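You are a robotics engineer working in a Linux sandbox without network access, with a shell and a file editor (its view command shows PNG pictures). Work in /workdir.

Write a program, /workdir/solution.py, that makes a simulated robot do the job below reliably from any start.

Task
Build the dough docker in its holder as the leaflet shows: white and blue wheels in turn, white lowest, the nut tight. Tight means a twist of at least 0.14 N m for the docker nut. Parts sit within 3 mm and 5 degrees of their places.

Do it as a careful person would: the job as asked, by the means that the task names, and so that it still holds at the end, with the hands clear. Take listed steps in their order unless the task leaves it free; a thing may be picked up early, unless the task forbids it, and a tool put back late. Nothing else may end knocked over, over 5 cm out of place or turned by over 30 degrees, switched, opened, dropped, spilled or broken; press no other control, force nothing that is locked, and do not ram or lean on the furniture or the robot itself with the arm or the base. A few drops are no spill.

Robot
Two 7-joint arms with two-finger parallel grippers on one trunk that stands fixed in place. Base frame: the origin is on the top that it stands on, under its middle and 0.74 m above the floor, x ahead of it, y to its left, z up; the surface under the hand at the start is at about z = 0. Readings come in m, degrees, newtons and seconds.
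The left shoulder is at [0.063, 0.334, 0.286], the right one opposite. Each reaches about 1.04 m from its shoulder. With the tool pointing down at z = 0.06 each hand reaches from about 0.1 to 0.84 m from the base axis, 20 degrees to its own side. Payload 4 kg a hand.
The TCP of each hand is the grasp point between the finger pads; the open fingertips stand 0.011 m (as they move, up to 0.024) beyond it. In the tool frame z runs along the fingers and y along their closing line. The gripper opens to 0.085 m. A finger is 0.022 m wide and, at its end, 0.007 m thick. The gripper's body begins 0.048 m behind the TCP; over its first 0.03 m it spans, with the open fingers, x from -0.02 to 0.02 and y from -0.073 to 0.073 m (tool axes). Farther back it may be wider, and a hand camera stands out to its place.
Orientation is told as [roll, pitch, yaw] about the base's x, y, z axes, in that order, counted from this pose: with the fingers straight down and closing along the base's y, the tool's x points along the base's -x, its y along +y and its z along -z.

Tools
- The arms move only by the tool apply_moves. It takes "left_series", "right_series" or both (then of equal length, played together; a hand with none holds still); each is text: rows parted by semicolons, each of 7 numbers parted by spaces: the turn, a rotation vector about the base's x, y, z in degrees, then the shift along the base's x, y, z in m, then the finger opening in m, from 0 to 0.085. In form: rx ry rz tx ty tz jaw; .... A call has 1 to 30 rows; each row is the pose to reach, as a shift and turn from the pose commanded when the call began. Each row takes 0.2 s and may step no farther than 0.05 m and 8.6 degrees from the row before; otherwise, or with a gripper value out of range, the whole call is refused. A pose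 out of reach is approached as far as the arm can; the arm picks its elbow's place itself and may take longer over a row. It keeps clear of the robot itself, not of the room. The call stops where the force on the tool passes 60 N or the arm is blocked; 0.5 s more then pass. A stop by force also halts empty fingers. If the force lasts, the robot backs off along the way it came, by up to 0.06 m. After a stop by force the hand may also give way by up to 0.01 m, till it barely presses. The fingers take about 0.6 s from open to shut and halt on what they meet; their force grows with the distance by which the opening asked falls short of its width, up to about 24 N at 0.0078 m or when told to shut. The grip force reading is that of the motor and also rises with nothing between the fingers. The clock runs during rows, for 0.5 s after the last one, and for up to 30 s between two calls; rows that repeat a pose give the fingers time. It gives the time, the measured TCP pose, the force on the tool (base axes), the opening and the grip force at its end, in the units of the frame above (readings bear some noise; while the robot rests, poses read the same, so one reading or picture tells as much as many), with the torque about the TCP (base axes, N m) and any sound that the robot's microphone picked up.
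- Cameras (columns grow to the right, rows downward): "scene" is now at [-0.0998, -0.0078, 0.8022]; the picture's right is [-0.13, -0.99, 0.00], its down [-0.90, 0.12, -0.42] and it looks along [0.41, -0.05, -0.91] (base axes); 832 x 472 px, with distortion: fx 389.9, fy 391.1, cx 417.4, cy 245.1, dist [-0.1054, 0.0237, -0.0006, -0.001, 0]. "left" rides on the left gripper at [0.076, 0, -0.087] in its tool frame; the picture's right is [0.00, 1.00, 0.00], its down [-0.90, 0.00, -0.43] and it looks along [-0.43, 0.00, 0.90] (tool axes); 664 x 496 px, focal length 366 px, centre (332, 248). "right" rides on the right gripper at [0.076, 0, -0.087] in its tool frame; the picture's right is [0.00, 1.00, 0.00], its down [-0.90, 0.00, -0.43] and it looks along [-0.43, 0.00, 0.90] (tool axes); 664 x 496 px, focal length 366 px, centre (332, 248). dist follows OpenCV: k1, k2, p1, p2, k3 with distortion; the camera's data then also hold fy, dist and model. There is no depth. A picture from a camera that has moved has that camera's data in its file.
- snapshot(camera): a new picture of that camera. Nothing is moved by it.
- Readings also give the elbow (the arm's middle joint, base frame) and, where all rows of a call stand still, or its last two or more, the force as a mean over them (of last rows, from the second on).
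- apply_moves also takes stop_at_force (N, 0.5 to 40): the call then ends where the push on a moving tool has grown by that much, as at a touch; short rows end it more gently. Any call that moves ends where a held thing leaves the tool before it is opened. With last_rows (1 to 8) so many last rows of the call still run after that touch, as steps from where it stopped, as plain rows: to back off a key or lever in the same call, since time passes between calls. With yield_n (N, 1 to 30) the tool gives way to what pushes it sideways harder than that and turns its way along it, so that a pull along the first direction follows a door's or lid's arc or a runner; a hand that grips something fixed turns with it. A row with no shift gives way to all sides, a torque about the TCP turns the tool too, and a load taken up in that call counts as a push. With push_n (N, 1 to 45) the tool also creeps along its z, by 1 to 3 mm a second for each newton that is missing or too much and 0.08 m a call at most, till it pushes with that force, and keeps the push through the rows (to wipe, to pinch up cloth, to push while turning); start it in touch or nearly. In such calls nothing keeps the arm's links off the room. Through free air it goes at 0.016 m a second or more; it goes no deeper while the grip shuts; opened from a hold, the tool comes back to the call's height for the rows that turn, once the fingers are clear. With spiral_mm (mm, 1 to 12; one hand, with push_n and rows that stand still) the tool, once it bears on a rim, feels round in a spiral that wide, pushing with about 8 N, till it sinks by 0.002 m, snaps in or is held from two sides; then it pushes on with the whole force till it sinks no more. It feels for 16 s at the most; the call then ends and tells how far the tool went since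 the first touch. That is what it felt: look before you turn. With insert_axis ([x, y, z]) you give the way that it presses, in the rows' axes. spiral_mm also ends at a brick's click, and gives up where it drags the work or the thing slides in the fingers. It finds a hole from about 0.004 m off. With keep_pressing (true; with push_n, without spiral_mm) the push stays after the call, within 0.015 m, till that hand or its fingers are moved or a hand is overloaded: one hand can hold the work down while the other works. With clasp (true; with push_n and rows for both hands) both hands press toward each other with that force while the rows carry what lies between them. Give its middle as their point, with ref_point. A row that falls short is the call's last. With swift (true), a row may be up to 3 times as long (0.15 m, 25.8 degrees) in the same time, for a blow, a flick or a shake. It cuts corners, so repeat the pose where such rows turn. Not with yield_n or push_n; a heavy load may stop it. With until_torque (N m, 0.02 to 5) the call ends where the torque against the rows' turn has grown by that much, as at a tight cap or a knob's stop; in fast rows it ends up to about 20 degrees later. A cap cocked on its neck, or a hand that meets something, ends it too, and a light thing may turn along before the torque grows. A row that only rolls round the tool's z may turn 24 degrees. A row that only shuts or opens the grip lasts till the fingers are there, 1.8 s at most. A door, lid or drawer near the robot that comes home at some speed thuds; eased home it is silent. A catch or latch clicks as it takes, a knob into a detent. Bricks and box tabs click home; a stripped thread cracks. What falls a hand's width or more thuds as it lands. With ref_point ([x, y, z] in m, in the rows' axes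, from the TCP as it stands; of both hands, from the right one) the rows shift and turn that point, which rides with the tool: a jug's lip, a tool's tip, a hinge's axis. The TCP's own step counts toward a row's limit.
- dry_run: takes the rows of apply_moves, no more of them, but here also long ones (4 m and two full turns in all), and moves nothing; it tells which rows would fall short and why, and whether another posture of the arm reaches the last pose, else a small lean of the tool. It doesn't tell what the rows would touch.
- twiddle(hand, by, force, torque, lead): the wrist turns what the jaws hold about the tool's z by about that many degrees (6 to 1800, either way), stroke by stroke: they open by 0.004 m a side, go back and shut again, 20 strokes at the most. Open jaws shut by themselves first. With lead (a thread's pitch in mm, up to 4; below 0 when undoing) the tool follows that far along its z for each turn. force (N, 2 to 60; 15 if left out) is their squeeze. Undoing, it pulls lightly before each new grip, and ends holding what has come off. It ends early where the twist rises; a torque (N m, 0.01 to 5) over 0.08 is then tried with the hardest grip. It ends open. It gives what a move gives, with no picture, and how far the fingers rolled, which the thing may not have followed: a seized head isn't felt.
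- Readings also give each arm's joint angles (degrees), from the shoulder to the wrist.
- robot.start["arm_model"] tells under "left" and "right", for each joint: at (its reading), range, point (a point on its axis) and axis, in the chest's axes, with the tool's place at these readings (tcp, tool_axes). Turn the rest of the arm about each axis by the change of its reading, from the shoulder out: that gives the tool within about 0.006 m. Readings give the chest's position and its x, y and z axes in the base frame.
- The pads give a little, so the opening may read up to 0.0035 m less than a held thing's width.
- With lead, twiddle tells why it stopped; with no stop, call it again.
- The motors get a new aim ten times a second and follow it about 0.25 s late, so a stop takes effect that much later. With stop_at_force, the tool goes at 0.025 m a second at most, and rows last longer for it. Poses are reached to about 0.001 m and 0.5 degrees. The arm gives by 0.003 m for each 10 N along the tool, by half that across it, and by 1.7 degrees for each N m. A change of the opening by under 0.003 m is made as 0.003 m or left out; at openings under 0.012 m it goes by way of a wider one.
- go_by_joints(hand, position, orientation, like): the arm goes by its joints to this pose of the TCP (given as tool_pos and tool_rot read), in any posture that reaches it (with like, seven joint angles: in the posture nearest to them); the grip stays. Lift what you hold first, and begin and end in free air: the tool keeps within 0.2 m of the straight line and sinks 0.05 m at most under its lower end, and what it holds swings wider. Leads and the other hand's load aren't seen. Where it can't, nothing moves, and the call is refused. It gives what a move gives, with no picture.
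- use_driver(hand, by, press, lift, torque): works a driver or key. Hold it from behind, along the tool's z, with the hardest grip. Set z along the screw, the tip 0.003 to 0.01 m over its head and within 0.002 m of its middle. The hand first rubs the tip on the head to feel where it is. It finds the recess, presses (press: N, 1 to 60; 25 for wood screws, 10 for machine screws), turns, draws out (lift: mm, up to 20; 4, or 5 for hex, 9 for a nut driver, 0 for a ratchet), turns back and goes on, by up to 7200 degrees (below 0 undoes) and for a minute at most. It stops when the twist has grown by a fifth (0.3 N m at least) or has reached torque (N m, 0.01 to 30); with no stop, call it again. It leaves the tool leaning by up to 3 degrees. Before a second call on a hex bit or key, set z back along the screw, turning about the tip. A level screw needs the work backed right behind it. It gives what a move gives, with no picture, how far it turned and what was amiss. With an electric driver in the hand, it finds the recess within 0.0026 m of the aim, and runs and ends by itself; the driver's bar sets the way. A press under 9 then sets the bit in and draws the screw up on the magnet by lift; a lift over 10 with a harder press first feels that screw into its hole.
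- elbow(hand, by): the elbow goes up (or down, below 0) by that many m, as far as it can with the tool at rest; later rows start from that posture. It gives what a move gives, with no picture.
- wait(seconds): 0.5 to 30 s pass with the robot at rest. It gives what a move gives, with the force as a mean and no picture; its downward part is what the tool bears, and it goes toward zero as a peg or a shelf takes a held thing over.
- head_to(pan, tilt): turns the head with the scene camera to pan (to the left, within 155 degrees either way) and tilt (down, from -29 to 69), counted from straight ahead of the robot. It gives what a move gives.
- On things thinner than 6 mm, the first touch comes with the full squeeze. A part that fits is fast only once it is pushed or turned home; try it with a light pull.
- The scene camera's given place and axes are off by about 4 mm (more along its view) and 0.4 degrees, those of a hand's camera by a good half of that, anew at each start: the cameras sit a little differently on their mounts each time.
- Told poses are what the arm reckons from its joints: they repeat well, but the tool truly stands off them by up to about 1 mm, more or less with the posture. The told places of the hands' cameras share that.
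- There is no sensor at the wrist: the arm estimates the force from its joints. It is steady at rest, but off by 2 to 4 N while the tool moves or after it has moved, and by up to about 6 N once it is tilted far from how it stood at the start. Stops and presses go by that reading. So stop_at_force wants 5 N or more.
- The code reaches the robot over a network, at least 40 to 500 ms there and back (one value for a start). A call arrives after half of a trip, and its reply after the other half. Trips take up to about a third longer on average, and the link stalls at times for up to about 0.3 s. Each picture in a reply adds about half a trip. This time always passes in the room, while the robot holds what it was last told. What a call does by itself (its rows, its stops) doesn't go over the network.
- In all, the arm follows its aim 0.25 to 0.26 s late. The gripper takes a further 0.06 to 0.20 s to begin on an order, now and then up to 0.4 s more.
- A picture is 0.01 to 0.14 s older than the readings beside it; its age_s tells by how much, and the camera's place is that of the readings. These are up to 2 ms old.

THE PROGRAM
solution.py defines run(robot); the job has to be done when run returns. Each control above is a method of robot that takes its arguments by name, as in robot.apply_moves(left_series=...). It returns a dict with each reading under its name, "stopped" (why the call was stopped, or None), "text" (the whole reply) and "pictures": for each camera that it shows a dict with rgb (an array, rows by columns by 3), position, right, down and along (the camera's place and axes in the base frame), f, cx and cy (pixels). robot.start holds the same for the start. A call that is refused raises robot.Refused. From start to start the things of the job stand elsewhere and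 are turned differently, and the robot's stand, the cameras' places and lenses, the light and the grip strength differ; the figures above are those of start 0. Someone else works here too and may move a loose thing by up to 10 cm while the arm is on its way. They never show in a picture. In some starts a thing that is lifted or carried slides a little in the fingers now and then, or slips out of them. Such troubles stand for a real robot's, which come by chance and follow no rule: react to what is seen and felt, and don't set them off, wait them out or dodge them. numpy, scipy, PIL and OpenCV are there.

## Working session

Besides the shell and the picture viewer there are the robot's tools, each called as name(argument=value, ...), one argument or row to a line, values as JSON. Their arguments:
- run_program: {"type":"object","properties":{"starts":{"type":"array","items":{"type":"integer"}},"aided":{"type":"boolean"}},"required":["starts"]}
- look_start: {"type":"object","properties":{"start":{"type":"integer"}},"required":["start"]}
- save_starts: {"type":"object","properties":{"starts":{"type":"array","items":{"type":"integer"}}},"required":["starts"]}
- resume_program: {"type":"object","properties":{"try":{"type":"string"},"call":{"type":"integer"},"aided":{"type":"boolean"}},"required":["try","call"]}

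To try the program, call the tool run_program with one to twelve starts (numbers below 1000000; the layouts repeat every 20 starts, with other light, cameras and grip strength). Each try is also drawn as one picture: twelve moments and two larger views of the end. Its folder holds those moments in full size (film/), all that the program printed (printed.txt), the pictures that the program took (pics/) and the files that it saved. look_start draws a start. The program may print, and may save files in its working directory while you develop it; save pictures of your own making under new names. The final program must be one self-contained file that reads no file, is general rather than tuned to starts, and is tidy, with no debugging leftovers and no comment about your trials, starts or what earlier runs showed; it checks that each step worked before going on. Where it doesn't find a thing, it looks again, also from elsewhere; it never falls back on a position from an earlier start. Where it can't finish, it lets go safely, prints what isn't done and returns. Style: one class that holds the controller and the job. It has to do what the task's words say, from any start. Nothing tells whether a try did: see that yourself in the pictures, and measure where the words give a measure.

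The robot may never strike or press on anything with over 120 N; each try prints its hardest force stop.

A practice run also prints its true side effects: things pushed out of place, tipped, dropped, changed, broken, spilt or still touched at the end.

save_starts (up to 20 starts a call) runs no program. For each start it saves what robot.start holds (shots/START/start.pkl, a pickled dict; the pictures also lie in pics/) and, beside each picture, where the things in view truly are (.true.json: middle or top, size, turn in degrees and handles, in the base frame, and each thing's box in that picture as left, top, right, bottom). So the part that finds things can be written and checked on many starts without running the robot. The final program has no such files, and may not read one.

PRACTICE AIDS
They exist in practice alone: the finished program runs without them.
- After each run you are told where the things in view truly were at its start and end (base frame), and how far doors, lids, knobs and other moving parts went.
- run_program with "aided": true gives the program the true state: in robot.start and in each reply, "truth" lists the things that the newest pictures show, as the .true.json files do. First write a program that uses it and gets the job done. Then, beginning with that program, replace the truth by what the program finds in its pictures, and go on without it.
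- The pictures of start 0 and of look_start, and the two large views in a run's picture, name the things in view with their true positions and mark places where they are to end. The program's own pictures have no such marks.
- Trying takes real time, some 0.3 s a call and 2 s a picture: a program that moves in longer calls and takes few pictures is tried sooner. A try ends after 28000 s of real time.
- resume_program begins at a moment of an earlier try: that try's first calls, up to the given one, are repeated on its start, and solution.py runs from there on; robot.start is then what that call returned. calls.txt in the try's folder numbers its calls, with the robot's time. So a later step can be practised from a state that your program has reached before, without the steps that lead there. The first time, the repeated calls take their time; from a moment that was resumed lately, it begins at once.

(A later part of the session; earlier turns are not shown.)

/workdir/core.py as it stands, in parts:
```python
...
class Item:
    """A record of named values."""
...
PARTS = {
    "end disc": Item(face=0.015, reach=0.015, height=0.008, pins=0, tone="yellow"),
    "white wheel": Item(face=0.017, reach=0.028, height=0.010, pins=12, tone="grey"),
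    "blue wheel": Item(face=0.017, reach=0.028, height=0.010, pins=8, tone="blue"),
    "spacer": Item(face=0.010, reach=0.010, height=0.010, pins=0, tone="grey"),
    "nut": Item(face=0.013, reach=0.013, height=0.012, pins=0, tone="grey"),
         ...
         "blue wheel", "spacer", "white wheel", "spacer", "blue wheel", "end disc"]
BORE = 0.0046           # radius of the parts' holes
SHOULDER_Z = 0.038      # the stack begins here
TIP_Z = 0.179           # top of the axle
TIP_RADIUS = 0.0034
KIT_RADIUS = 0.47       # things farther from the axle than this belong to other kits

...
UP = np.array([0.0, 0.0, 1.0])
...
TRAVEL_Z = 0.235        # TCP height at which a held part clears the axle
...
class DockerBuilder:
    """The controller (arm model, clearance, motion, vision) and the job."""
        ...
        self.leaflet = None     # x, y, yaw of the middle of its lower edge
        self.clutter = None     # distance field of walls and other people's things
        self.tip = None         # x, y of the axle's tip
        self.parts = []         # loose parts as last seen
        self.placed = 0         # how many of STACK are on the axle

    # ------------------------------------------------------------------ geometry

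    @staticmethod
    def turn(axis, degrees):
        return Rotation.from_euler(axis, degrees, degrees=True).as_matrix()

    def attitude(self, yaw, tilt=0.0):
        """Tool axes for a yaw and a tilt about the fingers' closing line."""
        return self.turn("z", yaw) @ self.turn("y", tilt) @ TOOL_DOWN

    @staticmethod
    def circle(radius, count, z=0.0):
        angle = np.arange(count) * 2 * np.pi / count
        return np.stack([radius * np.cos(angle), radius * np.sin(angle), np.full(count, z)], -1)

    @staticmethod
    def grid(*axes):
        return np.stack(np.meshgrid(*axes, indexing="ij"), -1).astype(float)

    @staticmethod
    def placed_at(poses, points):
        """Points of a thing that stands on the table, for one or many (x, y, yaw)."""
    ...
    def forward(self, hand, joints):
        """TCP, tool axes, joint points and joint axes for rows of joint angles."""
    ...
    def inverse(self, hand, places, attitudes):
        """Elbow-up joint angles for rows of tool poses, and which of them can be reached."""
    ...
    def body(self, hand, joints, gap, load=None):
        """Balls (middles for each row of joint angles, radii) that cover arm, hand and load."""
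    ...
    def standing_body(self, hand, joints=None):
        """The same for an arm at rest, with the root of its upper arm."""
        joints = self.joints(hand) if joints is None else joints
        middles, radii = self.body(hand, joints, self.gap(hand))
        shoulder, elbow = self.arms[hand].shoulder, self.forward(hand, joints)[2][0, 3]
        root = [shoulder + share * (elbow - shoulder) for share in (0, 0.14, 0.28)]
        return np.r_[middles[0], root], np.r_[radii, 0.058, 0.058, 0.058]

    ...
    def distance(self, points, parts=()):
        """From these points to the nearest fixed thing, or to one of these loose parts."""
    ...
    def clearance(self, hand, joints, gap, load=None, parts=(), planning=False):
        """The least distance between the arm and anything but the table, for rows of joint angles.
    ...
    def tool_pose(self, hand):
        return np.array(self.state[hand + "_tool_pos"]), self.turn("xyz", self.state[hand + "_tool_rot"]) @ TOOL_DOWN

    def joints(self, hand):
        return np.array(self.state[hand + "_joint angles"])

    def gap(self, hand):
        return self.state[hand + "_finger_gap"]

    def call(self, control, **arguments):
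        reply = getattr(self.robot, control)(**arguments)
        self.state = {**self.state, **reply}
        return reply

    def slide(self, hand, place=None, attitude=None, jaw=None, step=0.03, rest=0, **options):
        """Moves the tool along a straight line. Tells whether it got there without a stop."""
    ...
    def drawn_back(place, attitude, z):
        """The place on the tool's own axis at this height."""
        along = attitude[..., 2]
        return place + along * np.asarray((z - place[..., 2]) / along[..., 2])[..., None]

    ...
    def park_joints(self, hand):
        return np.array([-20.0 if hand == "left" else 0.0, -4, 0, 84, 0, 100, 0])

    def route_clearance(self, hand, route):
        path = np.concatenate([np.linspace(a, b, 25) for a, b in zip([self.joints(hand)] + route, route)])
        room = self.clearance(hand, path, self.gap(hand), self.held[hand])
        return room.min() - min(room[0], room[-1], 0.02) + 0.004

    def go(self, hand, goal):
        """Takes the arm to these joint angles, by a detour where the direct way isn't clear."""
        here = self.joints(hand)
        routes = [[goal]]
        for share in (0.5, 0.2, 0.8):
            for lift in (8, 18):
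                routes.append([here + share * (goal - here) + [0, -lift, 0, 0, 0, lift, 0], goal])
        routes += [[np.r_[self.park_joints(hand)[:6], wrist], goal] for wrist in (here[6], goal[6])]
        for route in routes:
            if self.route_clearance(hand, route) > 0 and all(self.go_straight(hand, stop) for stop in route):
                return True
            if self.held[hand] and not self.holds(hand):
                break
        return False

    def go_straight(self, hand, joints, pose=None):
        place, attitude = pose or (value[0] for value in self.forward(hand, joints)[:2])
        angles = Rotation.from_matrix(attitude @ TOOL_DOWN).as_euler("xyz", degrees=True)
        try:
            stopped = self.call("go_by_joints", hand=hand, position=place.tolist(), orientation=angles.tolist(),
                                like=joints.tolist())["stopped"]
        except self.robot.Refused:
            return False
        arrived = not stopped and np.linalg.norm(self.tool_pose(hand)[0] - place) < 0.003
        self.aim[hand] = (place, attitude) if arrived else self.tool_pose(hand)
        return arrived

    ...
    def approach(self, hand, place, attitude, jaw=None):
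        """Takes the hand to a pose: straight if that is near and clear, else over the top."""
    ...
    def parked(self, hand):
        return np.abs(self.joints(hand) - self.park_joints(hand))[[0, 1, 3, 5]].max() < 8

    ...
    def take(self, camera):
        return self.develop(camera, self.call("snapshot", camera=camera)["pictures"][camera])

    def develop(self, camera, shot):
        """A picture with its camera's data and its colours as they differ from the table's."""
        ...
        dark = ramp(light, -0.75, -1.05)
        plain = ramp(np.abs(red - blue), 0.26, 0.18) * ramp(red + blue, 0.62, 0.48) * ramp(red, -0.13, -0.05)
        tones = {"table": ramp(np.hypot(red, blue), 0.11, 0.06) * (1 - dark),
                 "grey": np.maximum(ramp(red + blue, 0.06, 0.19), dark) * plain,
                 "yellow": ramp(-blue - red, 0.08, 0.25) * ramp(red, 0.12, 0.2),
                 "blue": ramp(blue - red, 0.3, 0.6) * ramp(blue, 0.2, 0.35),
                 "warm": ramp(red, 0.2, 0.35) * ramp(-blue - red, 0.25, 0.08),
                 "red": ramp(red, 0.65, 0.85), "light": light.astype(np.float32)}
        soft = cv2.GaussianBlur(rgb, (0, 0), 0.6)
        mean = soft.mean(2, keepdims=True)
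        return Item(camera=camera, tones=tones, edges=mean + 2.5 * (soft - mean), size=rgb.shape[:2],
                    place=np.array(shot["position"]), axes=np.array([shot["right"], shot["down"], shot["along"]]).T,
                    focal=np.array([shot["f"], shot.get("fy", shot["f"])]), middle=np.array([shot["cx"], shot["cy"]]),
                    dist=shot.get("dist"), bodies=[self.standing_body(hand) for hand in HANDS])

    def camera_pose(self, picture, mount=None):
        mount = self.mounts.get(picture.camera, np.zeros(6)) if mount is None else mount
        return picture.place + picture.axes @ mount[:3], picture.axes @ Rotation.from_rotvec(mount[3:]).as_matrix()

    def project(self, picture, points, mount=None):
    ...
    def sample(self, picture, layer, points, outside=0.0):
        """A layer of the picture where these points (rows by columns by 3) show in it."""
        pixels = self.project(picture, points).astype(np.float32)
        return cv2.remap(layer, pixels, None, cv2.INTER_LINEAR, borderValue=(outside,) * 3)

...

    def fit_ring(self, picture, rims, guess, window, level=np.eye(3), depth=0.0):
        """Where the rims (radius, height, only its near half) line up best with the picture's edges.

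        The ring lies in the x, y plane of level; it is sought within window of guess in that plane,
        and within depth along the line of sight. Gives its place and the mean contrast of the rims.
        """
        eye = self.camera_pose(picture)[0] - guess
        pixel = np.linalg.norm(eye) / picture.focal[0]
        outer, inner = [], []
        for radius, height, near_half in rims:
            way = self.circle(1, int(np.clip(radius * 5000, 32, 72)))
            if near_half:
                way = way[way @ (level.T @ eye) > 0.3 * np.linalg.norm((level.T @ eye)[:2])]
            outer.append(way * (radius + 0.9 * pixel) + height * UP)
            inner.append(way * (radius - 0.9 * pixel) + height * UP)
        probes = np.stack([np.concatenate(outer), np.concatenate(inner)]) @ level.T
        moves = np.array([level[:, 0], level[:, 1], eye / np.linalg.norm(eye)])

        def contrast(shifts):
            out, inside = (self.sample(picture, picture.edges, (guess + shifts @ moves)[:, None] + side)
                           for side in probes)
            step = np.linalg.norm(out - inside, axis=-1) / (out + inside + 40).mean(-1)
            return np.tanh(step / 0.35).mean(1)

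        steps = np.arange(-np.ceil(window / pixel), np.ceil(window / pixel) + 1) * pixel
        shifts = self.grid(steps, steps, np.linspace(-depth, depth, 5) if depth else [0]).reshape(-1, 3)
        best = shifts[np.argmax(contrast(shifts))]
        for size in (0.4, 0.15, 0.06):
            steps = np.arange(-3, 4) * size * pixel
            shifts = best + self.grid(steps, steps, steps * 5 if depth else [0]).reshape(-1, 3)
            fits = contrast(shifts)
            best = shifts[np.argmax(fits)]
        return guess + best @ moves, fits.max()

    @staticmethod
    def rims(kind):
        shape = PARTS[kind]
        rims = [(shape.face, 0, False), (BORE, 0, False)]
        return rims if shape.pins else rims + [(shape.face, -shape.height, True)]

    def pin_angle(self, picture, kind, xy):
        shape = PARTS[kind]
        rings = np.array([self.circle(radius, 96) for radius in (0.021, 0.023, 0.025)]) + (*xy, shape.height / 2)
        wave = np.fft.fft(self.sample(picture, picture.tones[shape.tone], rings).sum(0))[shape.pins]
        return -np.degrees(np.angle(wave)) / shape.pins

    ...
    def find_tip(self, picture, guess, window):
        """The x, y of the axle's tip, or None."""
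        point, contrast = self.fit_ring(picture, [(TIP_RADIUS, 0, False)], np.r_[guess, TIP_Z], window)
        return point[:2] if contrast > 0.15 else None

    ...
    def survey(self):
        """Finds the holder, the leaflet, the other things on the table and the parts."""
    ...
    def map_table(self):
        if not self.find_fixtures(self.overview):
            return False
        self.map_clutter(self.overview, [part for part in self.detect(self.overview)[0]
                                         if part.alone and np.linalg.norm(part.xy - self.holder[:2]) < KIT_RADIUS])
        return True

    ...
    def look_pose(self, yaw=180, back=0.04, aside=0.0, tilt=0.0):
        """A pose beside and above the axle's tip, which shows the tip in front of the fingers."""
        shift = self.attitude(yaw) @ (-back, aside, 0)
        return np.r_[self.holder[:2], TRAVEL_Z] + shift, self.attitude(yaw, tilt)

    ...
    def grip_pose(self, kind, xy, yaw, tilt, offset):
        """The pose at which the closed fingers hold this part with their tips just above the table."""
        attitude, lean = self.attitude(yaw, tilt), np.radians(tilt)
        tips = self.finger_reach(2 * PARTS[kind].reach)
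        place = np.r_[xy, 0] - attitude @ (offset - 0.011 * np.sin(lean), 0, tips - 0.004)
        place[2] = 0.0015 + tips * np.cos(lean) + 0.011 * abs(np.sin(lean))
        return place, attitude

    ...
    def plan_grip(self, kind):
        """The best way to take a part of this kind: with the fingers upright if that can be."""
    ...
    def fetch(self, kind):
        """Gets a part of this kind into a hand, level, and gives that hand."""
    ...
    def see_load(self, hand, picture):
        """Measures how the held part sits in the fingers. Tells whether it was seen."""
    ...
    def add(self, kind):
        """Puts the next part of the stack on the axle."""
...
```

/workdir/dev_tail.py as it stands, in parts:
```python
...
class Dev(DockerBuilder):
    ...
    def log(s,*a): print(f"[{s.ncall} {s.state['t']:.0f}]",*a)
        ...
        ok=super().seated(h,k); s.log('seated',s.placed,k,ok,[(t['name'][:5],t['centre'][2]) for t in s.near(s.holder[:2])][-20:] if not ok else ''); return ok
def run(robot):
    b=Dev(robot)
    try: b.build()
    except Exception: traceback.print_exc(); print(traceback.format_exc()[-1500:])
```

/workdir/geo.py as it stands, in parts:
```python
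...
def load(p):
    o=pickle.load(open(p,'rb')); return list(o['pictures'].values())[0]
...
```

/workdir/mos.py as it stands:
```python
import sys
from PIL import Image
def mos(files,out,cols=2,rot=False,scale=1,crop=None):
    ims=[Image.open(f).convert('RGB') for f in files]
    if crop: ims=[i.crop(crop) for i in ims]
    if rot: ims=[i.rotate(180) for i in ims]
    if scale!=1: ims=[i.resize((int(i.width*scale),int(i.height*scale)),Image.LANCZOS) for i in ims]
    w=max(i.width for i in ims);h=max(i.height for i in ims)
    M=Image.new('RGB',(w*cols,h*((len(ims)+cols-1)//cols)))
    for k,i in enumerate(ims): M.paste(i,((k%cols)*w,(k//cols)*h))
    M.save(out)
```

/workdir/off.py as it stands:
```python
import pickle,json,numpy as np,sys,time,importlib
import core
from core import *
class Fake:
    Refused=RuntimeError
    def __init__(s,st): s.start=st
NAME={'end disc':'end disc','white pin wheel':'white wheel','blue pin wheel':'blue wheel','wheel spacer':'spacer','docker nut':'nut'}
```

View /workdir/runs/009_start0/film.png

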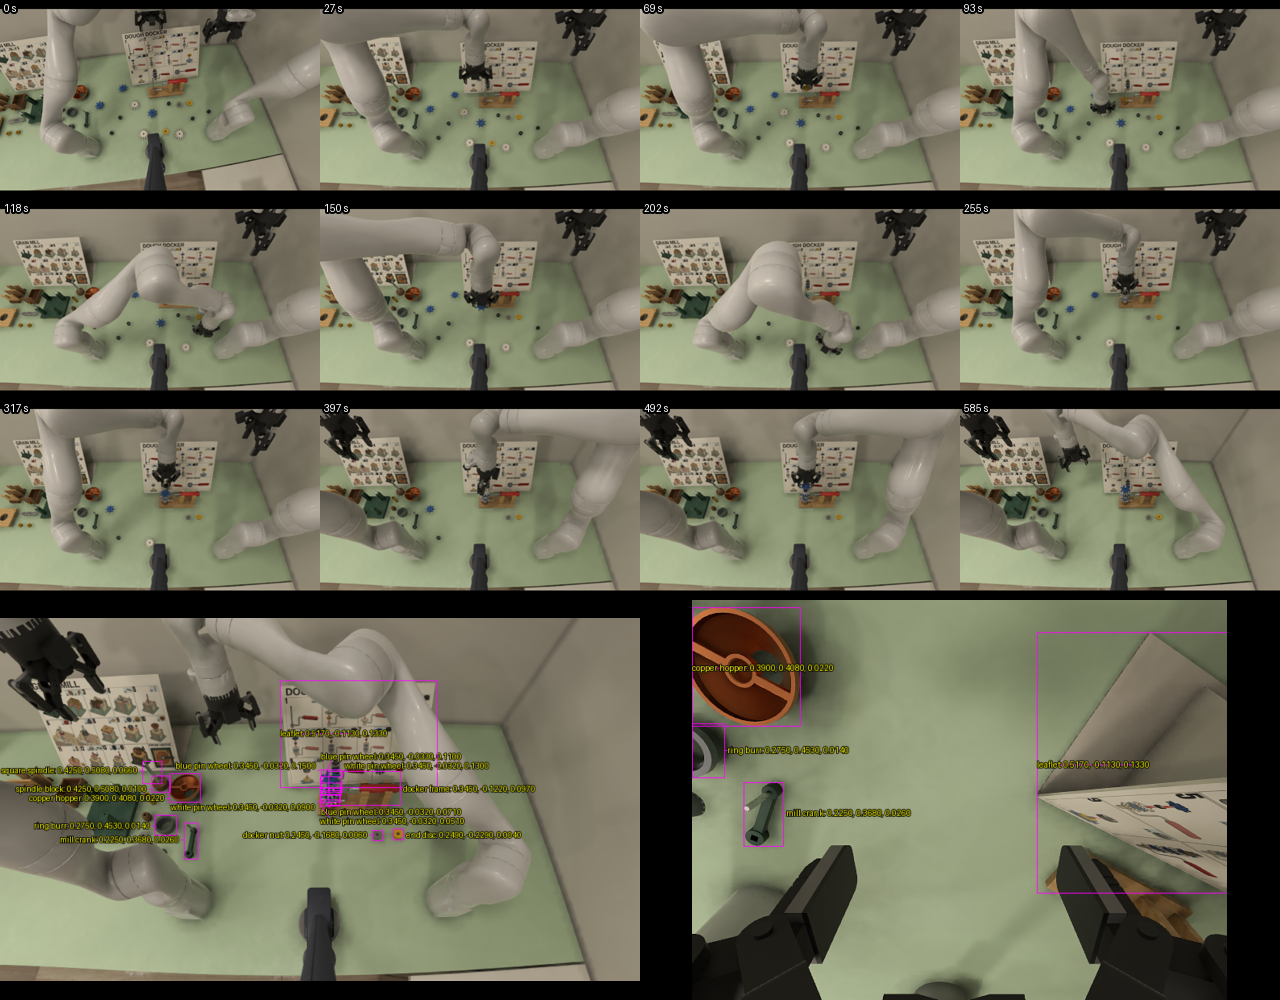

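```bash
cd /workdir; cat >> off.py <<'E'
import glob,cv2
from PIL import Image, ImageDraw
def unplain(v):
    if isinstance(v,dict) and '__item__' in v: return Item(**{a:unplain(b) for a,b in v['__item__'].items()})
    if isinstance(v,dict): return {a:unplain(b) for a,b in v.items()}
    if isinstance(v,list): return [unplain(b) for b in v]
    return v
def restore(f):
    d=pickle.load(open(f,'rb')); b=DockerBuilder(Fake(d['state']))
    vars(b).update(unplain(d['fields']))
    shot=dict(d['shot'],rgb=np.array(Image.open(f[:-4]+'.png').convert('RGB')))
    p=b.develop(d['camera'],shot); p.rgb=shot['rgb']
    return b,p
def tile(b,p,centre,r,rings=(),txt='',size=220):
    px=b.project(p,np.array(centre)); rp=r*p.focal[0]/((np.array(centre)-p.place)@p.axes[:,2])
    k=size/(2*rp); M=np.array([[k,0,size/2-k*px[0]],[0,k,size/2-k*px[1]]])
    im=Image.fromarray(cv2.warpAffine(p.rgb,M,(size,size),flags=cv2.INTER_CUBIC)); D=ImageDraw.Draw(im)
    for pts,col in rings:
        for u,v in (b.project(p,pts)-px)*k+size/2: D.point((u,v),fill=col)
    D.text((1,1),txt,fill=(255,0,0)); return im
def sheet(ims,out='/tmp/a.png',cols=7):
    w=ims[0].width;M=Image.new('RGB',(w*cols,w*max(1,(len(ims)+cols-1)//cols)))
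    for k,i in enumerate(ims): M.paste(i,((k%cols)*w,(k//cols)*w))
    M.save(out)
def mm(v): return np.round(np.asarray(v,float)*1000,1).tolist()
E
cat > t8.py <<'E'
from off import *
ims=[]
for f in sorted(glob.glob('runs/009_start0/d*_onto_tip_*.pkl'))[:15]:
    b,p=restore(f); h=p.camera; L=b.held[h]; place,att=b.tool_pose(h)
    c=place+att@L.middle+UP*PARTS[L.kind].height/2
    ims.append(tile(b,p,c,PARTS[L.kind].face*1.7,[(b.circle(PARTS[L.kind].face,40)+c,'red'),(b.circle(BORE,20)+c,'red')],f[-24:-4]))
ims=ims[:7]+ims[8:15]
for f in sorted(glob.glob('runs/009_start0/d*_onto_tip_*.pkl'))[:15]+sorted(glob.glob('runs/009_start0/d*_calibrate_right.pkl')):
    b,p=restore(f); c=np.array([0.3447,-0.033,TIP_Z])
    ims.append(tile(b,p,c,0.014,[(b.circle(TIP_RADIUS,16)+c,'red')],f[-24:-4]))
sheet(ims)
E
python3 t8.py
```

```text
(no output)
```

View /tmp/a.png

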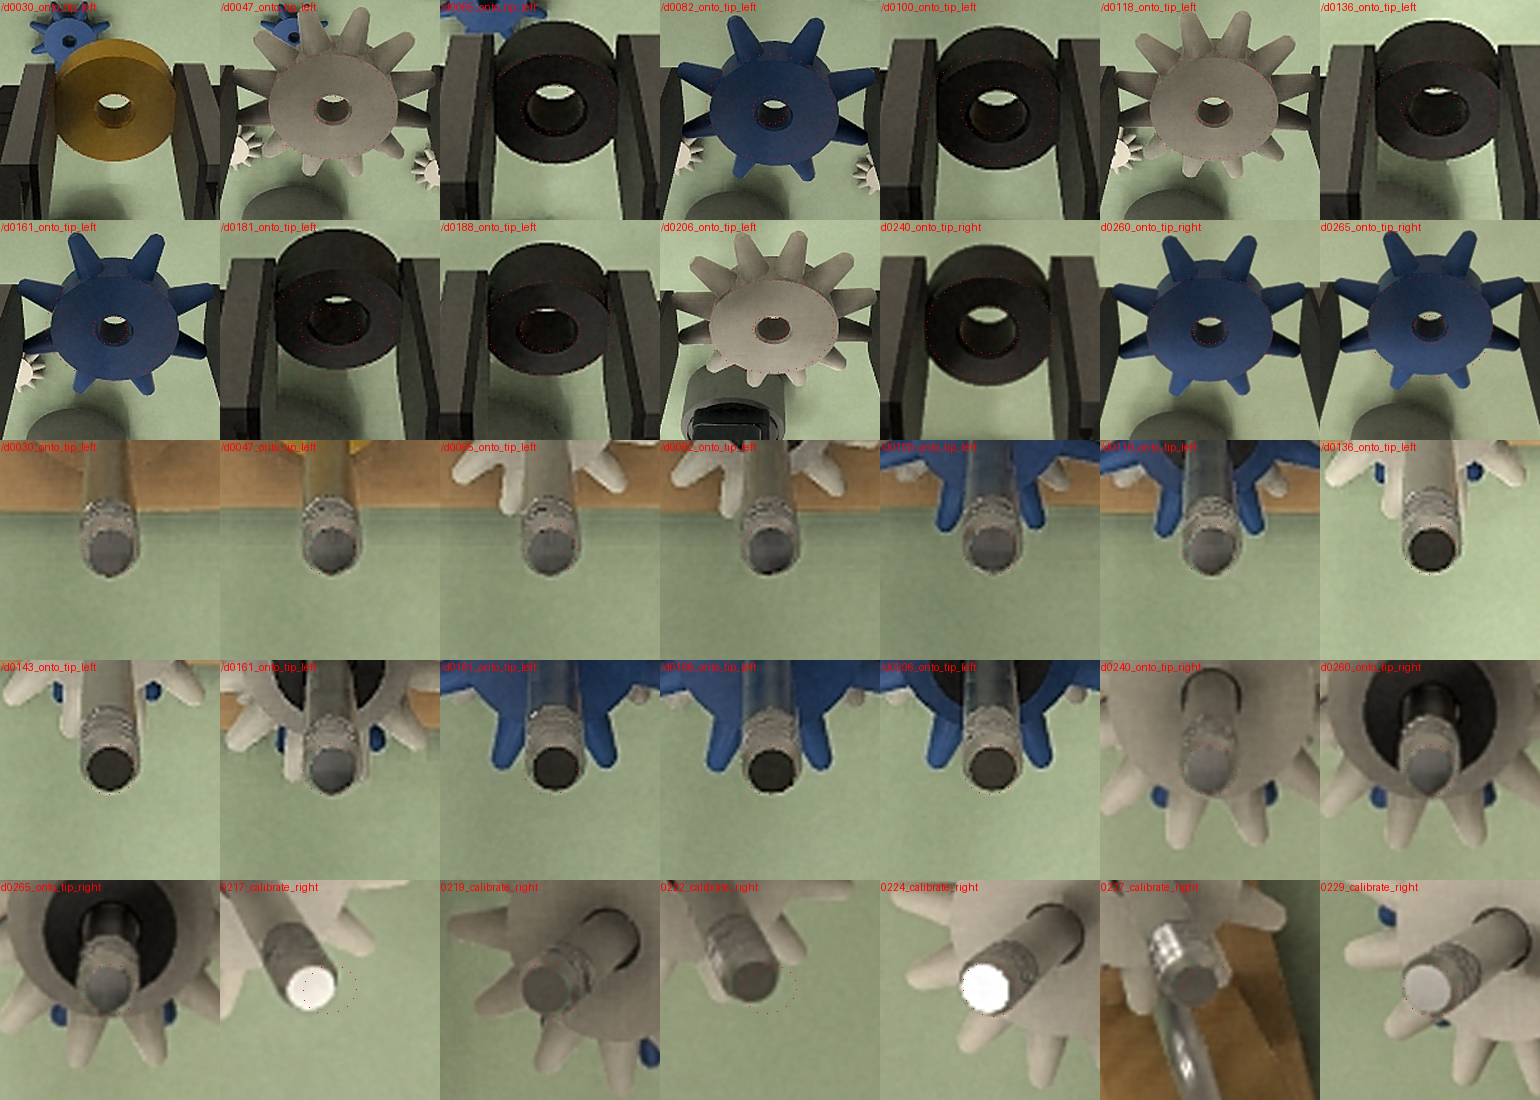

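```bash
cd /workdir; python3 - <<'E'
s=open('core.py').read()
s=s.replace('''        soft = cv2.GaussianBlur(rgb, (0, 0), 0.6)
        mean = soft.mean(2, keepdims=True)
        return Item(camera=camera, tones=tones, edges=mean + 2.5 * (soft - mean), size=rgb.shape[:2],''','''        return Item(camera=camera, tones=tones, edges=self.edges(rgb), size=rgb.shape[:2],''')
s=s.replace('''    def camera_pose(self, picture, mount=None):''','''    @staticmethod
    def edges(rgb):
        """Cosine and sine of twice each edge's direction; of length 1 on its crest, however faint it is."""
        soft = cv2.GaussianBlur(rgb, (0, 0), 0.7)
        mean = soft.mean(2, keepdims=True)
        soft = mean + 1.5 * (soft - mean)
        across, down = cv2.Scharr(soft, -1, 1, 0), cv2.Scharr(soft, -1, 0, 1)
        xx, xy, yy = (across * across).sum(2), (across * down).sum(2), (down * down).sum(2)
        crest = cv2.dilate(xx + yy, np.ones((3, 3))) + 5 * np.median(xx + yy) + 2000
        return np.dstack([xx - yy, 2 * xy]) / crest[..., None]

    def camera_pose(self, picture, mount=None):''')
i=s.index('    def fit_ring('); j=s.index('    def pin_angle(')
s=s[:i]+'''    def fit_ring(self, picture, rims, guess, window, level=np.eye(3), depth=0.0):
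        """Where the rims line up best with the picture's edges, and how well (0 to 1).

        A rim is (radius, height, side): all of it counts at side 0, its near half at 1, its far half at -1.
        They lie in the x, y plane of level and are sought within window of guess in that plane, and
        within depth along the line of sight.
        """
        eye = self.camera_pose(picture)[0] - guess
        pixel = np.linalg.norm(eye) / picture.focal[0]
        toward = (level.T @ eye) / np.linalg.norm((level.T @ eye)[:2])
        points, ways = [], []
        for radius, height, side in rims:
            way = self.circle(1, int(np.clip(radius * 5000, 32, 64)))
            way = way[side * (way @ toward) >= 0.2 * abs(side)]
            points.append((way * radius + height * UP) @ level.T)
            ways.append(np.cross(UP, way) @ level.T)
        points = guess + np.concatenate(points)
        along = self.project(picture, points + 1e-4 * np.concatenate(ways)) - self.project(picture, points)
        angle = 2 * np.arctan2(along[:, 0], -along[:, 1])
        wanted = np.stack([np.cos(angle), np.sin(angle)], -1) / len(angle)
        moves = np.array([level[:, 0], level[:, 1], eye / np.linalg.norm(eye)])

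        def agreement(shifts):
            return (self.sample(picture, picture.edges, (shifts @ moves)[:, None] + points) * wanted).sum((1, 2))

        steps = np.arange(-np.ceil(window / pixel), np.ceil(window / pixel) + 1) * pixel
        shifts = self.grid(steps, steps, np.linspace(-depth, depth, 5) if depth else [0]).reshape(-1, 3)
        best = shifts[np.argmax(agreement(shifts))]
        for size in (0.3, 0.1):
            steps = np.arange(-3, 4) * size * pixel
            shifts = best + self.grid(steps, steps, steps * 5 if depth else [0]).reshape(-1, 3)
            fits = agreement(shifts)
            best = shifts[np.argmax(fits)]
        return guess + best @ moves, fits.max()

    @staticmethod
    def rims(kind):
        shape = PARTS[kind]
        rims = [(shape.face, 0, 0), (BORE, 0, 0)]
        return rims if shape.pins else rims + [(shape.face, -shape.height, 1)]

'''+s[j:]
open('core.py','w').write(s)
E
cat > t9.py <<'E'
from off import *
import collections
np.set_printoptions(precision=2,suppress=True,linewidth=250)
def prof(b,p,c,radii,z=0,side=0):
    eye=b.camera_pose(p)[0]-c; tw=eye/np.linalg.norm(eye[:2]); out=[]
    way=b.circle(1,90); way=way[side*(way@tw)>=0.2*abs(side)]
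    for r in radii:
        pts=c+way*r+z*UP; al=b.project(p,pts+1e-4*np.cross(UP,way))-b.project(p,pts); a=2*np.arctan2(al[:,0],-al[:,1])
        out.append((b.sample(p,p.edges,pts[None])[0]*np.stack([np.cos(a),np.sin(a)],-1)).sum(1).mean())
    return np.array(out)
def peaks(radii,v): return [(round(radii[i]*1000,2),round(v[i],2)) for i in range(1,len(v)-1) if v[i]>v[i-1] and v[i]>=v[i+1] and v[i]>0.2]
if __name__=='__main__':
  R=np.arange(0.002,0.019,0.00005)
  for f in sorted(glob.glob('runs/009_start0/d*_take_up_*.pkl')):
    b,p=restore(f); h=p.camera; place,att=b.tool_pose(h)
    if place[2]>0.04: continue
    part=min(b.parts,key=lambda q:np.linalg.norm(q.xy-place[:2]))
    c,fit=b.fit_ring(p,b.rims(part.kind),np.r_[part.xy,part.top],0.004)
    c2,fit2=b.fit_ring(p,b.rims(part.kind),c,0.001,depth=0.003)
    print(part.kind[:6],f'{fit:.2f}',mm(c[:2]-part.xy),'dz',mm(c2[2]-c[2]),*[[tuple(map(float,x)) for x in peaks(R,prof(b,p,c,R,z,s))] for z,s in((0,1),(0,-1))],[tuple(map(float,x)) for x in peaks(R,prof(b,p,c,R,-part.top,1)) if abs(x[0]-PARTS[part.kind].face*1000)<1])
  R=np.arange(0.002,0.006,0.00005); A=[];B=[];C=[]
  for f in sorted(glob.glob('runs/009_start0/d*_onto_tip_*.pkl')):
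    b,p=restore(f); c,fit=b.fit_ring(p,[(0.003,0,0)],np.array([0.3447,-0.033,TIP_Z]),0.006)
    print(f[-24:-4],mm(c[:2]),f'{fit:.2f}',end=' | '); A.append(prof(b,p,c,R,0,1));B.append(prof(b,p,c,R,-0.001,-1))
  print();print(peaks(R,np.mean(A,0)),peaks(R,np.mean(B,0)))
E
python3 t9.py
```

```text
end di 0.68 [-0.1, 0.0] dz 0.9 [(4.7, 0.76), (15.05, 0.83)] [(4.05, 0.71), (5.15, 0.78), (15.15, 0.83)] [(15.1, 0.65)]
white  0.51 [-0.5, -0.1] dz 1.1 [(2.6, 0.21), (4.65, 0.76), (17.1, 0.74)] [(4.0, 0.72), (5.2, 0.72), (17.25, 0.41)] []
spacer 0.41 [0.0, -0.4] dz 4.1 [(4.45, 0.62), (10.05, 0.68), (15.5, 0.21), (17.35, 0.21)] [(4.4, 0.27), (5.55, 0.65), (11.1, 0.64)] [(10.0, 0.65)]
blue w 0.55 [-0.1, -0.1] dz 0.8 [(4.75, 0.71), (17.1, 0.7)] [(4.0, 0.72), (5.2, 0.61), (17.2, 0.57)] []
spacer 0.34 [0.1, -0.1] dz 4.1 [(4.45, 0.61), (10.1, 0.49), (15.85, 0.21)] [(4.5, 0.28), (5.6, 0.52), (11.1, 0.57)] [(10.15, 0.39)]
white  0.52 [0.0, 0.1] dz 1.1 [(4.65, 0.76), (17.1, 0.74)] [(4.0, 0.78), (5.15, 0.79), (17.2, 0.45)] []
spacer 0.42 [-0.0, -0.5] dz 3.7 [(4.4, 0.74), (10.05, 0.71), (17.4, 0.24), (18.55, 0.2), (18.7, 0.21), (18.85, 0.21)] [(4.25, 0.33), (5.6, 0.67), (11.15, 0.6)] [(10.1, 0.68)]
blue w 0.54 [-0.3, 0.1] dz 1.1 [(4.7, 0.76), (17.05, 0.77)] [(4.0, 0.73), (5.2, 0.81), (17.25, 0.58)] []
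spacer 0.31 [0.4, -0.7] dz 3.7 [(4.45, 0.53), (10.0, 0.29), (17.55, 0.25), (17.65, 0.26)] [(4.35, 0.21), (5.6, 0.55), (11.05, 0.62)] [(10.15, 0.61)]
white  0.51 [-0.4, -0.1] dz 0.9 [(4.7, 0.76), (17.0, 0.75)] [(3.95, 0.73), (5.25, 0.7), (17.3, 0.42)] []
spacer 0.42 [0.2, -0.5] dz 4.1 [(4.45, 0.69), (10.05, 0.64), (15.5, 0.28)] [(4.15, 0.25), (5.4, 0.7), (10.95, 0.68)] [(10.0, 0.65)]
blue w 0.55 [0.2, -0.1] dz 0.1 [(4.75, 0.74), (17.0, 0.58)] [(3.85, 0.68), (5.05, 0.54), (17.0, 0.58)] []
/d0030_onto_tip_left [344.2, -33.0] 0.63 | /d0047_onto_tip_left [344.5, -33.4] 0.59 | /d0065_onto_tip_left [344.4, -33.1] 0.60 | /d0082_onto_tip_left [344.5, -33.0] 0.60 | /d0100_onto_tip_left [344.8, -33.4] 0.60 | /d0118_onto_tip_left [344.5, -33.2] 0.48 | /d0136_onto_tip_left [344.7, -33.2] 0.80 | /d0143_onto_tip_left [344.9, -33.0] 0.77 | /d0161_onto_tip_left [344.6, -33.3] 0.63 | /d0181_onto_tip_left [344.9, -33.7] 0.79 | /d0188_onto_tip_left [344.5, -33.2] 0.78 | /d0206_onto_tip_left [344.9, -33.4] 0.79 | d0240_onto_tip_right [344.5, -32.6] 0.37 | d0260_onto_tip_right [344.6, -32.9] 0.48 | d0265_onto_tip_right [347.3, -32.0] 0.39 | d0270_onto_tip_right [344.4, -33.2] 0.37 | d0278_onto_tip_right [344.5, -33.2] 0.50 | 
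[(np.float64(3.05), np.float64(0.53)), (np.float64(4.8), np.float64(0.24))] [(np.float64(3.3), np.float64(0.64))]
```

```bash
cd /workdir; python3 - <<'E'
s=open('core.py').read()
s=s.replace('"spacer": Item(face=0.010, reach=0.010,','"spacer": Item(face=0.0105, reach=0.0105,').replace("BORE = 0.0046           # radius of the parts' holes","BORE = 0.00495          # radius of the parts' holes at their chamfer")
s=s.replace("Item(face=0.017,","Item(face=0.0171,").replace("Item(face=0.015, reach=0.015","Item(face=0.0151, reach=0.015")
open('core.py','w').write(s)
E
cat > t10.py <<'E'
from off import *
np.set_printoptions(precision=2,suppress=True,linewidth=250)
fs=sorted(glob.glob('runs/009_start0/d*_onto_tip_*.pkl'))
P=[restore(f) for f in fs]
c0=np.array([0.3446,-0.0332,TIP_Z])
for rims in ([(0.0031,0,0)],[(0.0031,0,0),(0.00385,-0.002,-1)],[(0.0031,0,0),(0.00385,-0.003,-1)],[(0.0031,0,0),(0.0039,-0.002,0)],[(0.0031,0,0),(0.00385,-0.002,-1),(0.0039,-0.0125,1)]):
    out=[]
    for b,p in P:
        c,fit=b.fit_ring(p,rims,c0,0.001)
        sec=max(b.fit_ring(p,rims,c0+(dx,dy,0),0.0012)[1] for dx in (-0.0055,-0.003,0,0.003,0.0055) for dy in (-0.0055,-0.003,0,0.003,0.0055) if dx or dy)
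        out.append((*mm(c[:2]-c0[:2]),fit,sec))
    out=np.array(out); print(rims,'\n  mean',out.mean(0),'sd',out.std(0),'margin',np.sort(out[:,2]-out[:,3])[:6])
for b,p in P:
    h=p.camera; L=b.held[h]; m0=L.middle.copy(); place,att=b.tool_pose(h); lev=att@b.attitude(0,L.tilt).T; half=PARTS[L.kind].height/2
    g=place+att@L.middle+half*UP
    c,fit=b.fit_ring(p,b.rims(L.kind),g,0.004,lev); c2,fit2=b.fit_ring(p,b.rims(L.kind),g,0.004,lev,0.004)
    tl=[b.fit_ring(p,b.rims(L.kind),c2,0.001,att@b.attitude(0,L.tilt+t).T,0.001)[1] for t in range(-6,7,2)]
    print(L.kind[:6],L.tilt,mm(att.T@(c-g)),f'{fit:.2f}',mm(att.T@(c2-g)),f'{fit2:.2f}',np.array(tl))
E
python3 t10.py; python3 t9.py | head -12 | cut -c1-40
```

```text
[(0.0031, 0, 0)] 
  mean [-0.01  0.04  0.58  0.31] sd [0.2  0.25 0.14 0.07] margin [-0.06  0.01  0.07  0.12  0.12  0.22]
[(0.0031, 0, 0), (0.00385, -0.002, -1)] 
  mean [0.05 0.05 0.57 0.29] sd [0.19 0.23 0.14 0.07] margin [-0.05  0.04  0.06  0.12  0.19  0.19]
[(0.0031, 0, 0), (0.00385, -0.003, -1)] 
  mean [0.01 0.09 0.57 0.29] sd [0.18 0.26 0.14 0.07] margin [-0.08  0.04  0.06  0.1   0.19  0.21]
[(0.0031, 0, 0), (0.0039, -0.002, 0)] 
  mean [0.17 0.07 0.49 0.3 ] sd [0.2  0.23 0.11 0.06] margin [-0.11 -0.02 -0.01  0.05  0.17  0.19]
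[(0.0031, 0, 0), (0.00385, -0.002, -1), (0.0039, -0.0125, 1)] 
  mean [0.17 0.05 0.52 0.25] sd [0.19 0.25 0.1  0.07] margin [0.09 0.13 0.13 0.16 0.16 0.17]
end di 0 [-0.4, 0.9, 0.0] 0.57 [-0.7, 1.0, 0.6] 0.58 [0.3  0.44 0.55 0.58 0.52 0.42 0.35]
white  0 [-0.0, 0.8, 0.0] 0.46 [0.4, 0.7, -0.5] 0.47 [0.32 0.38 0.46 0.47 0.4  0.33 0.27]
spacer 0 [-0.1, 0.9, 0.0] 0.55 [-0.3, 0.9, 0.3] 0.55 [0.36 0.41 0.48 0.55 0.5  0.42 0.37]
blue w 0 [-2.1, 1.2, -0.0] 0.40 [-0.8, 1.0, -1.5] 0.44 [0.3  0.32 0.38 0.44 0.42 0.37 0.33]
spacer 0 [-1.3, 1.2, -0.0] 0.55 [-1.0, 1.2, -0.3] 0.55 [0.37 0.41 0.49 0.55 0.5  0.41 0.37]
white  0 [-0.8, 1.0, 0.0] 0.48 [-0.9, 1.0, 0.1] 0.48 [0.33 0.38 0.47 0.48 0.42 0.35 0.29]
spacer -8 [-0.5, 1.1, 0.1] 0.49 [-0.0, 1.1, -0.6] 0.51 [0.37 0.42 0.46 0.51 0.49 0.41 0.37]
spacer -8 [-0.2, 0.0, 0.0] 0.27 [-2.9, -0.1, 4.8] 0.46 [0.4  0.48 0.52 0.48 0.41 0.36 0.3 ]
blue w 0 [-0.4, 1.2, -0.0] 0.51 [-0.3, 1.2, -0.1] 0.51 [0.33 0.37 0.46 0.51 0.46 0.39 0.32]
spacer -8 [1.9, 1.3, -0.3] 0.52 [1.9, 1.3, -0.3] 0.52 [0.37 0.4  0.44 0.52 0.51 0.44 0.38]
spacer -8 [-0.9, -0.5, 0.1] 0.30 [-3.0, -0.4, 4.0] 0.49 [0.42 0.49 0.51 0.49 0.43 0.38 0.34]
white  -8 [-0.2, 0.9, 0.0] 0.52 [0.3, 0.9, -0.7] 0.53 [0.32 0.34 0.48 0.53 0.45 0.34 0.28]
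spacer 0 [-0.6, -0.4, 0.0] 0.58 [-1.1, -0.4, 0.7] 0.59 [0.39 0.44 0.52 0.59 0.55 0.47 0.4 ]
blue w 0 [-0.8, -0.2, 0.0] 0.54 [-0.9, -0.2, 0.1] 0.54 [0.3  0.38 0.48 0.54 0.5  0.42 0.36]
blue w 0 [1.1, 0.0, -0.0] 0.41 [-0.3, -0.1, 1.9] 0.55 [0.31 0.38 0.48 0.55 0.51 0.43 0.36]
blue w 0 [-1.5, 0.5, -0.0] 0.54 [-1.2, 0.5, -0.4] 0.54 [0.3  0.38 0.47 0.54 0.5  0.42 0.35]
blue w 0 [0.0, 0.1, -0.0] 0.52 [-0.6, 0.0, 0.8] 0.55 [0.31 0.38 0.48 0.55 0.51 0.43 0.36]
end di 0.75 [-0.2, 0.1] dz 0.3 [(4.75, 0
white  0.60 [-0.6, -0.2] dz 0.4 [(2.75, 
spacer 0.69 [-0.7, -0.5] dz 0.8 [(5.0, 0
blue w 0.64 [-0.2, -0.1] dz 0.3 [(4.9, 0
spacer 0.63 [0.2, 0.6] dz 1.1 [(4.95, 0.
white  0.61 [-0.1, 0.2] dz 0.4 [(4.75, 0
spacer 0.71 [-0.8, -0.4] dz 1.1 [(5.0, 0
blue w 0.67 [-0.5, 0.1] dz 0.4 [(4.85, 0
spacer 0.55 [-0.2, -0.9] dz 0.8 [(4.85, 
white  0.62 [-0.5, -0.2] dz 0.4 [(4.9, 0
spacer 0.73 [-0.3, -0.2] dz 0.1 [(4.95, 
blue w 0.58 [0.2, -0.2] dz -0.5 [(4.8, 0
```

```bash
cd /workdir; python3 - <<'E'
s=open('core.py').read()
s=s.replace("TIP_RADIUS = 0.0034\n","TIP_RIMS = [(0.0031, 0, 0), (0.00385, -0.002, -1), (0.0039, -0.0125, 1)]     # end face, taper, end of thread\n")
s=s.replace("[(TIP_RADIUS, 0, False)]","TIP_RIMS").replace("contrast > 0.15","contrast > 0.25")
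open('core.py','w').write(s)
E
cat >> off.py <<'E'
def restore_full(f):
    b,p=restore(f); d=f.rsplit('/',1)[0]
    b0,p0=restore(sorted(glob.glob(d+'/d*_survey_scene.pkl'))[-1]); b0.mounts=b.mounts; b0.overview=p0; b0.map_table()
    b.clutter=b0.clutter; b.overview=p0
    return b,p
E
cat > t11.py <<'E'
from off import *
np.set_printoptions(precision=1,suppress=True,linewidth=250)
b,p=restore_full('runs/009_start0/d0288_seated_right.pkl')
h='right'; q=b.joints(h); g=b.park_joints(h); print(q,g,b.parked('left'),b.joints('left'))
g[6]=np.clip(q[6],-90,90)
path=np.linspace(q,g,25); print(b.clearance(h,path,0.068)*1000, b.route_clearance(h,[g]))
m,r=b.body(h,path,0.068); d=b.distance(m)-r; k=np.unravel_index(d.argmin(),d.shape); print(k,m[k],r[k[1]],d.min())
F=b.clutter.field; H=(F<0).sum(2); im=np.uint8(np.clip(H*5+(H>0)*30,0,255)); im=np.dstack([im,im,np.maximum(im,b.clutter.unseen*90).astype(np.uint8)])[::-1,::-1]
Image.fromarray(im).resize((190*5,500),0).save('/tmp/b.png')
from mos import mos
mos(['runs/009_start0/d0004_survey_scene.png','/tmp/b.png'],'/tmp/a.png',2)
E
python3 t11.py
```

```text
[ 46.   18.4   0.7  98.2  -0.4  63.4 -45.1] [  0.  -4.   0.  84.   0. 100.   0.] True [-18.9  -4.1   1.2  84.1   0.   99.9 -50.4]
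[49.6 52.5 59.2 68.7 70.8 71.5 72.1 72.8 73.3 73.8 74.3 74.8 75.1 75.5 75.8 76.  76.2 76.4 76.5 76.5 76.5 76.5 76.4 76.3 76.1] 0.033598785644819926
(np.int64(0), np.int64(18)) [ 0.3 -0.1  0.2] 0.004 0.049598785644819926
```

View /tmp/a.png

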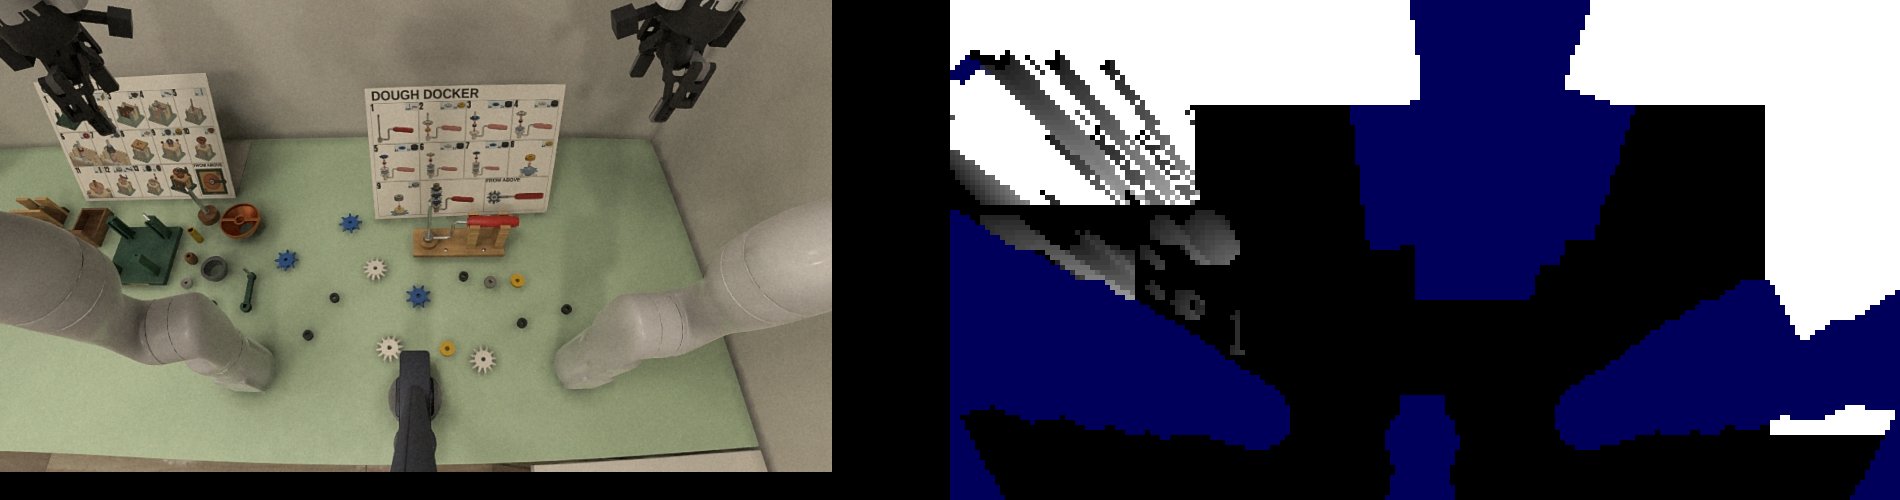

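```bash
cd /workdir; cat > t11.py <<'E'
from off import *
np.set_printoptions(precision=1,suppress=True,linewidth=250)
b,p=restore_full('runs/009_start0/d0290_search_scene.pkl')
for q in b.parts: q.failures=0
g=b.plan_grip('end disc'); h=g.hand; print(h,g.place,g.room)
q=b.joints(h); goal,ok=b.inverse(h,b.drawn_back(g.place,g.attitude,TRAVEL_Z),g.attitude); print(q,goal,ok,b.joints('right'),b.parked('right'))
path=np.linspace(q,goal[0],25); print(b.clearance(h,path,0.068)*1000, b.route_clearance(h,[goal[0]]))
print(b.forward(h,path)[0][::3]*1000)
E
python3 t11.py; grep -c . runs/009_start0/calls.txt; sed -n 288,292p runs/009_start0/calls.txt | cut -c1-250
```

```text
left [ 0.2 -0.2  0. ] 0.017783484890561203
[-18.9  -4.1   1.2  84.1   0.   99.9 -50.4] [[ 71.3  41.9  -0.   58.    0.   80.1 -41.7]] [ True] [ -1.   -4.2  -0.6  84.1  -0.3  99.8 -44.8] True
[76.1 66.5 51.1 42.3 33.  35.5 55.2 74.2 73.1 71.9 70.4 68.8 67.2 65.7 64.2 62.8 61.5 60.3 59.2 58.2 53.6 23.3  9.3 20.2 23.2] -0.00670299923239806
[[ 323.5  425.5  450.5]
 [ 380.9  377.7  437.9]
 [ 427.4  310.9  421. ]
 [ 457.4  228.   399.8]
 [ 466.   133.6  374.4]
 [ 450.1   33.7  345.1]
 [ 407.9  -65.   311.9]
 [ 339.9 -155.2  275.1]
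 [ 248.3 -230.   235. ]]
343
288 497.5 s snapshot
289 500.8 s go_by_joints
290 502.1 s snapshot
291 506.4 s go_by_joints
292 507.8 s apply_moves
```

```bash
cd /workdir; cat >> t11.py <<'E'
np.set_printoptions(precision=3)
m,r=b.body(h,path[22],0.068); d=b.distance(m)[0]-r; k=d.argmin(); print(k,m[0,k],r[k],d.min())
M,R=b.standing_body('right'); D=np.linalg.norm(m[0][:,None]-M,axis=-1)-r[:,None]-R; k=np.unravel_index(D.argmin(),D.shape); print(k,m[0,k[0]],r[k[0]],M[k[1]],R[k[1]],D.min())
E
python3 t11.py | tail -2
```

```text
43 [0.113 0.235 0.425] 0.056 0.055810005706560854
(np.int64(33), np.int64(3)) [ 0.354 -0.225  0.427] 0.032 [ 0.366 -0.297  0.448] 0.008 0.035768153600975176
```

```bash
cd /workdir; python3 - <<'E'
s=open('core.py').read()
i=s.index('    def route_clearance('); j=s.index('    def go_straight(')
s=s[:i]+'''    def route_slack(self, hand, route):
        """By how much a way through these joint angles is clearer than it should be."""
        path = np.concatenate([np.linspace(a, b, 30) for a, b in zip([self.joints(hand)] + route, route)])
        room = self.clearance(hand, path, self.gap(hand), self.held[hand])
        return room.min() - min(room[0], room[-1], 0.02) + 0.004

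    def go(self, hand, goal):
        """Takes the arm to these joint angles, by a detour where the direct way isn't clear."""
        for _ in range(3):
            here = self.joints(hand)
            routes = [[goal]]
            for lift in ([0, -10, 0, 0, 0, 10, 0], [0, -20, 0, 0, 0, 20, 0], [0, -20, 0, 20, 0, 0, 0]):
                routes += [[here + share * (goal - here) + lift, goal] for share in (0.5, 0.15, 0.85)]
                routes.append([here + lift, goal + lift, goal])
            routes += [[np.r_[self.park_joints(hand)[:6], wrist], goal] for wrist in (here[6], goal[6])]
            slacks = []
            while routes[len(slacks):] and max(slacks, default=-1) < 0:
                slacks.append(self.route_slack(hand, routes[len(slacks)]))
            if max(slacks) < -0.008:
                return False
            if all(self.go_straight(hand, stop) for stop in routes[np.argmax(slacks)]):
                return True
        return False

'''+s[j:]
s=s.replace("self.route_clearance(","self.route_slack(")
s=s.replace("place[2] = 0.0015 + tips * np.cos(lean)",'place[2] = (0.004 if kind == "nut" else 0.0015) + tips * np.cos(lean)')
open('core.py','w').write(s)
E
cp dev_tail.py dev_base.py; python3 - <<'E'
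s=open('/workdir/dev_base.py').read(); s=s[:s.index('def run(robot):')]; open('/workdir/dev_base.py','w').write(s)
E
cat > x1.py <<'E'
def run(robot):
    print(list(robot.start))
    b=Dev(robot)
    for pan,tilt in ((0,5),(-70,10),(70,10),(-150,20)):
        b.call('head_to',pan=pan,tilt=tilt); b.take('scene')
    b.placed=12; b.survey(); b.add('end disc')
    h=b.fetch('nut')
    def T(tag):
        b.take(h); s=b.state
        b.log(tag,s[h+'_tool_pos'],s[h+'_tool_rot'],'F',s[h+'_contact_force'],'M',s[h+'_torque'],'gap',b.gap(h),'q7',b.joints(h)[6],[(t['name'][:8],t['centre'],t['yaw'],t['tilt']) for t in s['truth'] if t['name'] in('docker nut','docker frame')])
    b.approach(h,*b.look_pose(tilt=b.held[h].tilt)); p=b.take(h); b.see_load(h,p); b.tip=b.find_tip(p,b.tip,0.003)
    att=b.aim[h][1]; touch=np.r_[b.tip,TIP_Z+0.006]-att@b.held[h].middle
    b.log('touch',touch)
    b.slide(h,touch+0.004*UP); b.slide(h,touch-0.008*UP,step=0.001,stop_at_force=6); T('down')
    b.call('wait',seconds=0.5); T('wait')
    for k in range(8):
        r=b.call('twiddle',hand=h,by=360 if k<2 else 1080,lead=1.25,force=15,torque=0.2); print(r['text'][-700:] if k==0 else ''); T(f'tw{k}')
        if k>1 and b.tool_pose(h)[0][2]>z-0.001: break
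        z=b.tool_pose(h)[0][2]
E
cat core.py dev_base.py x1.py > solution.py
```

```text
(no output)
```

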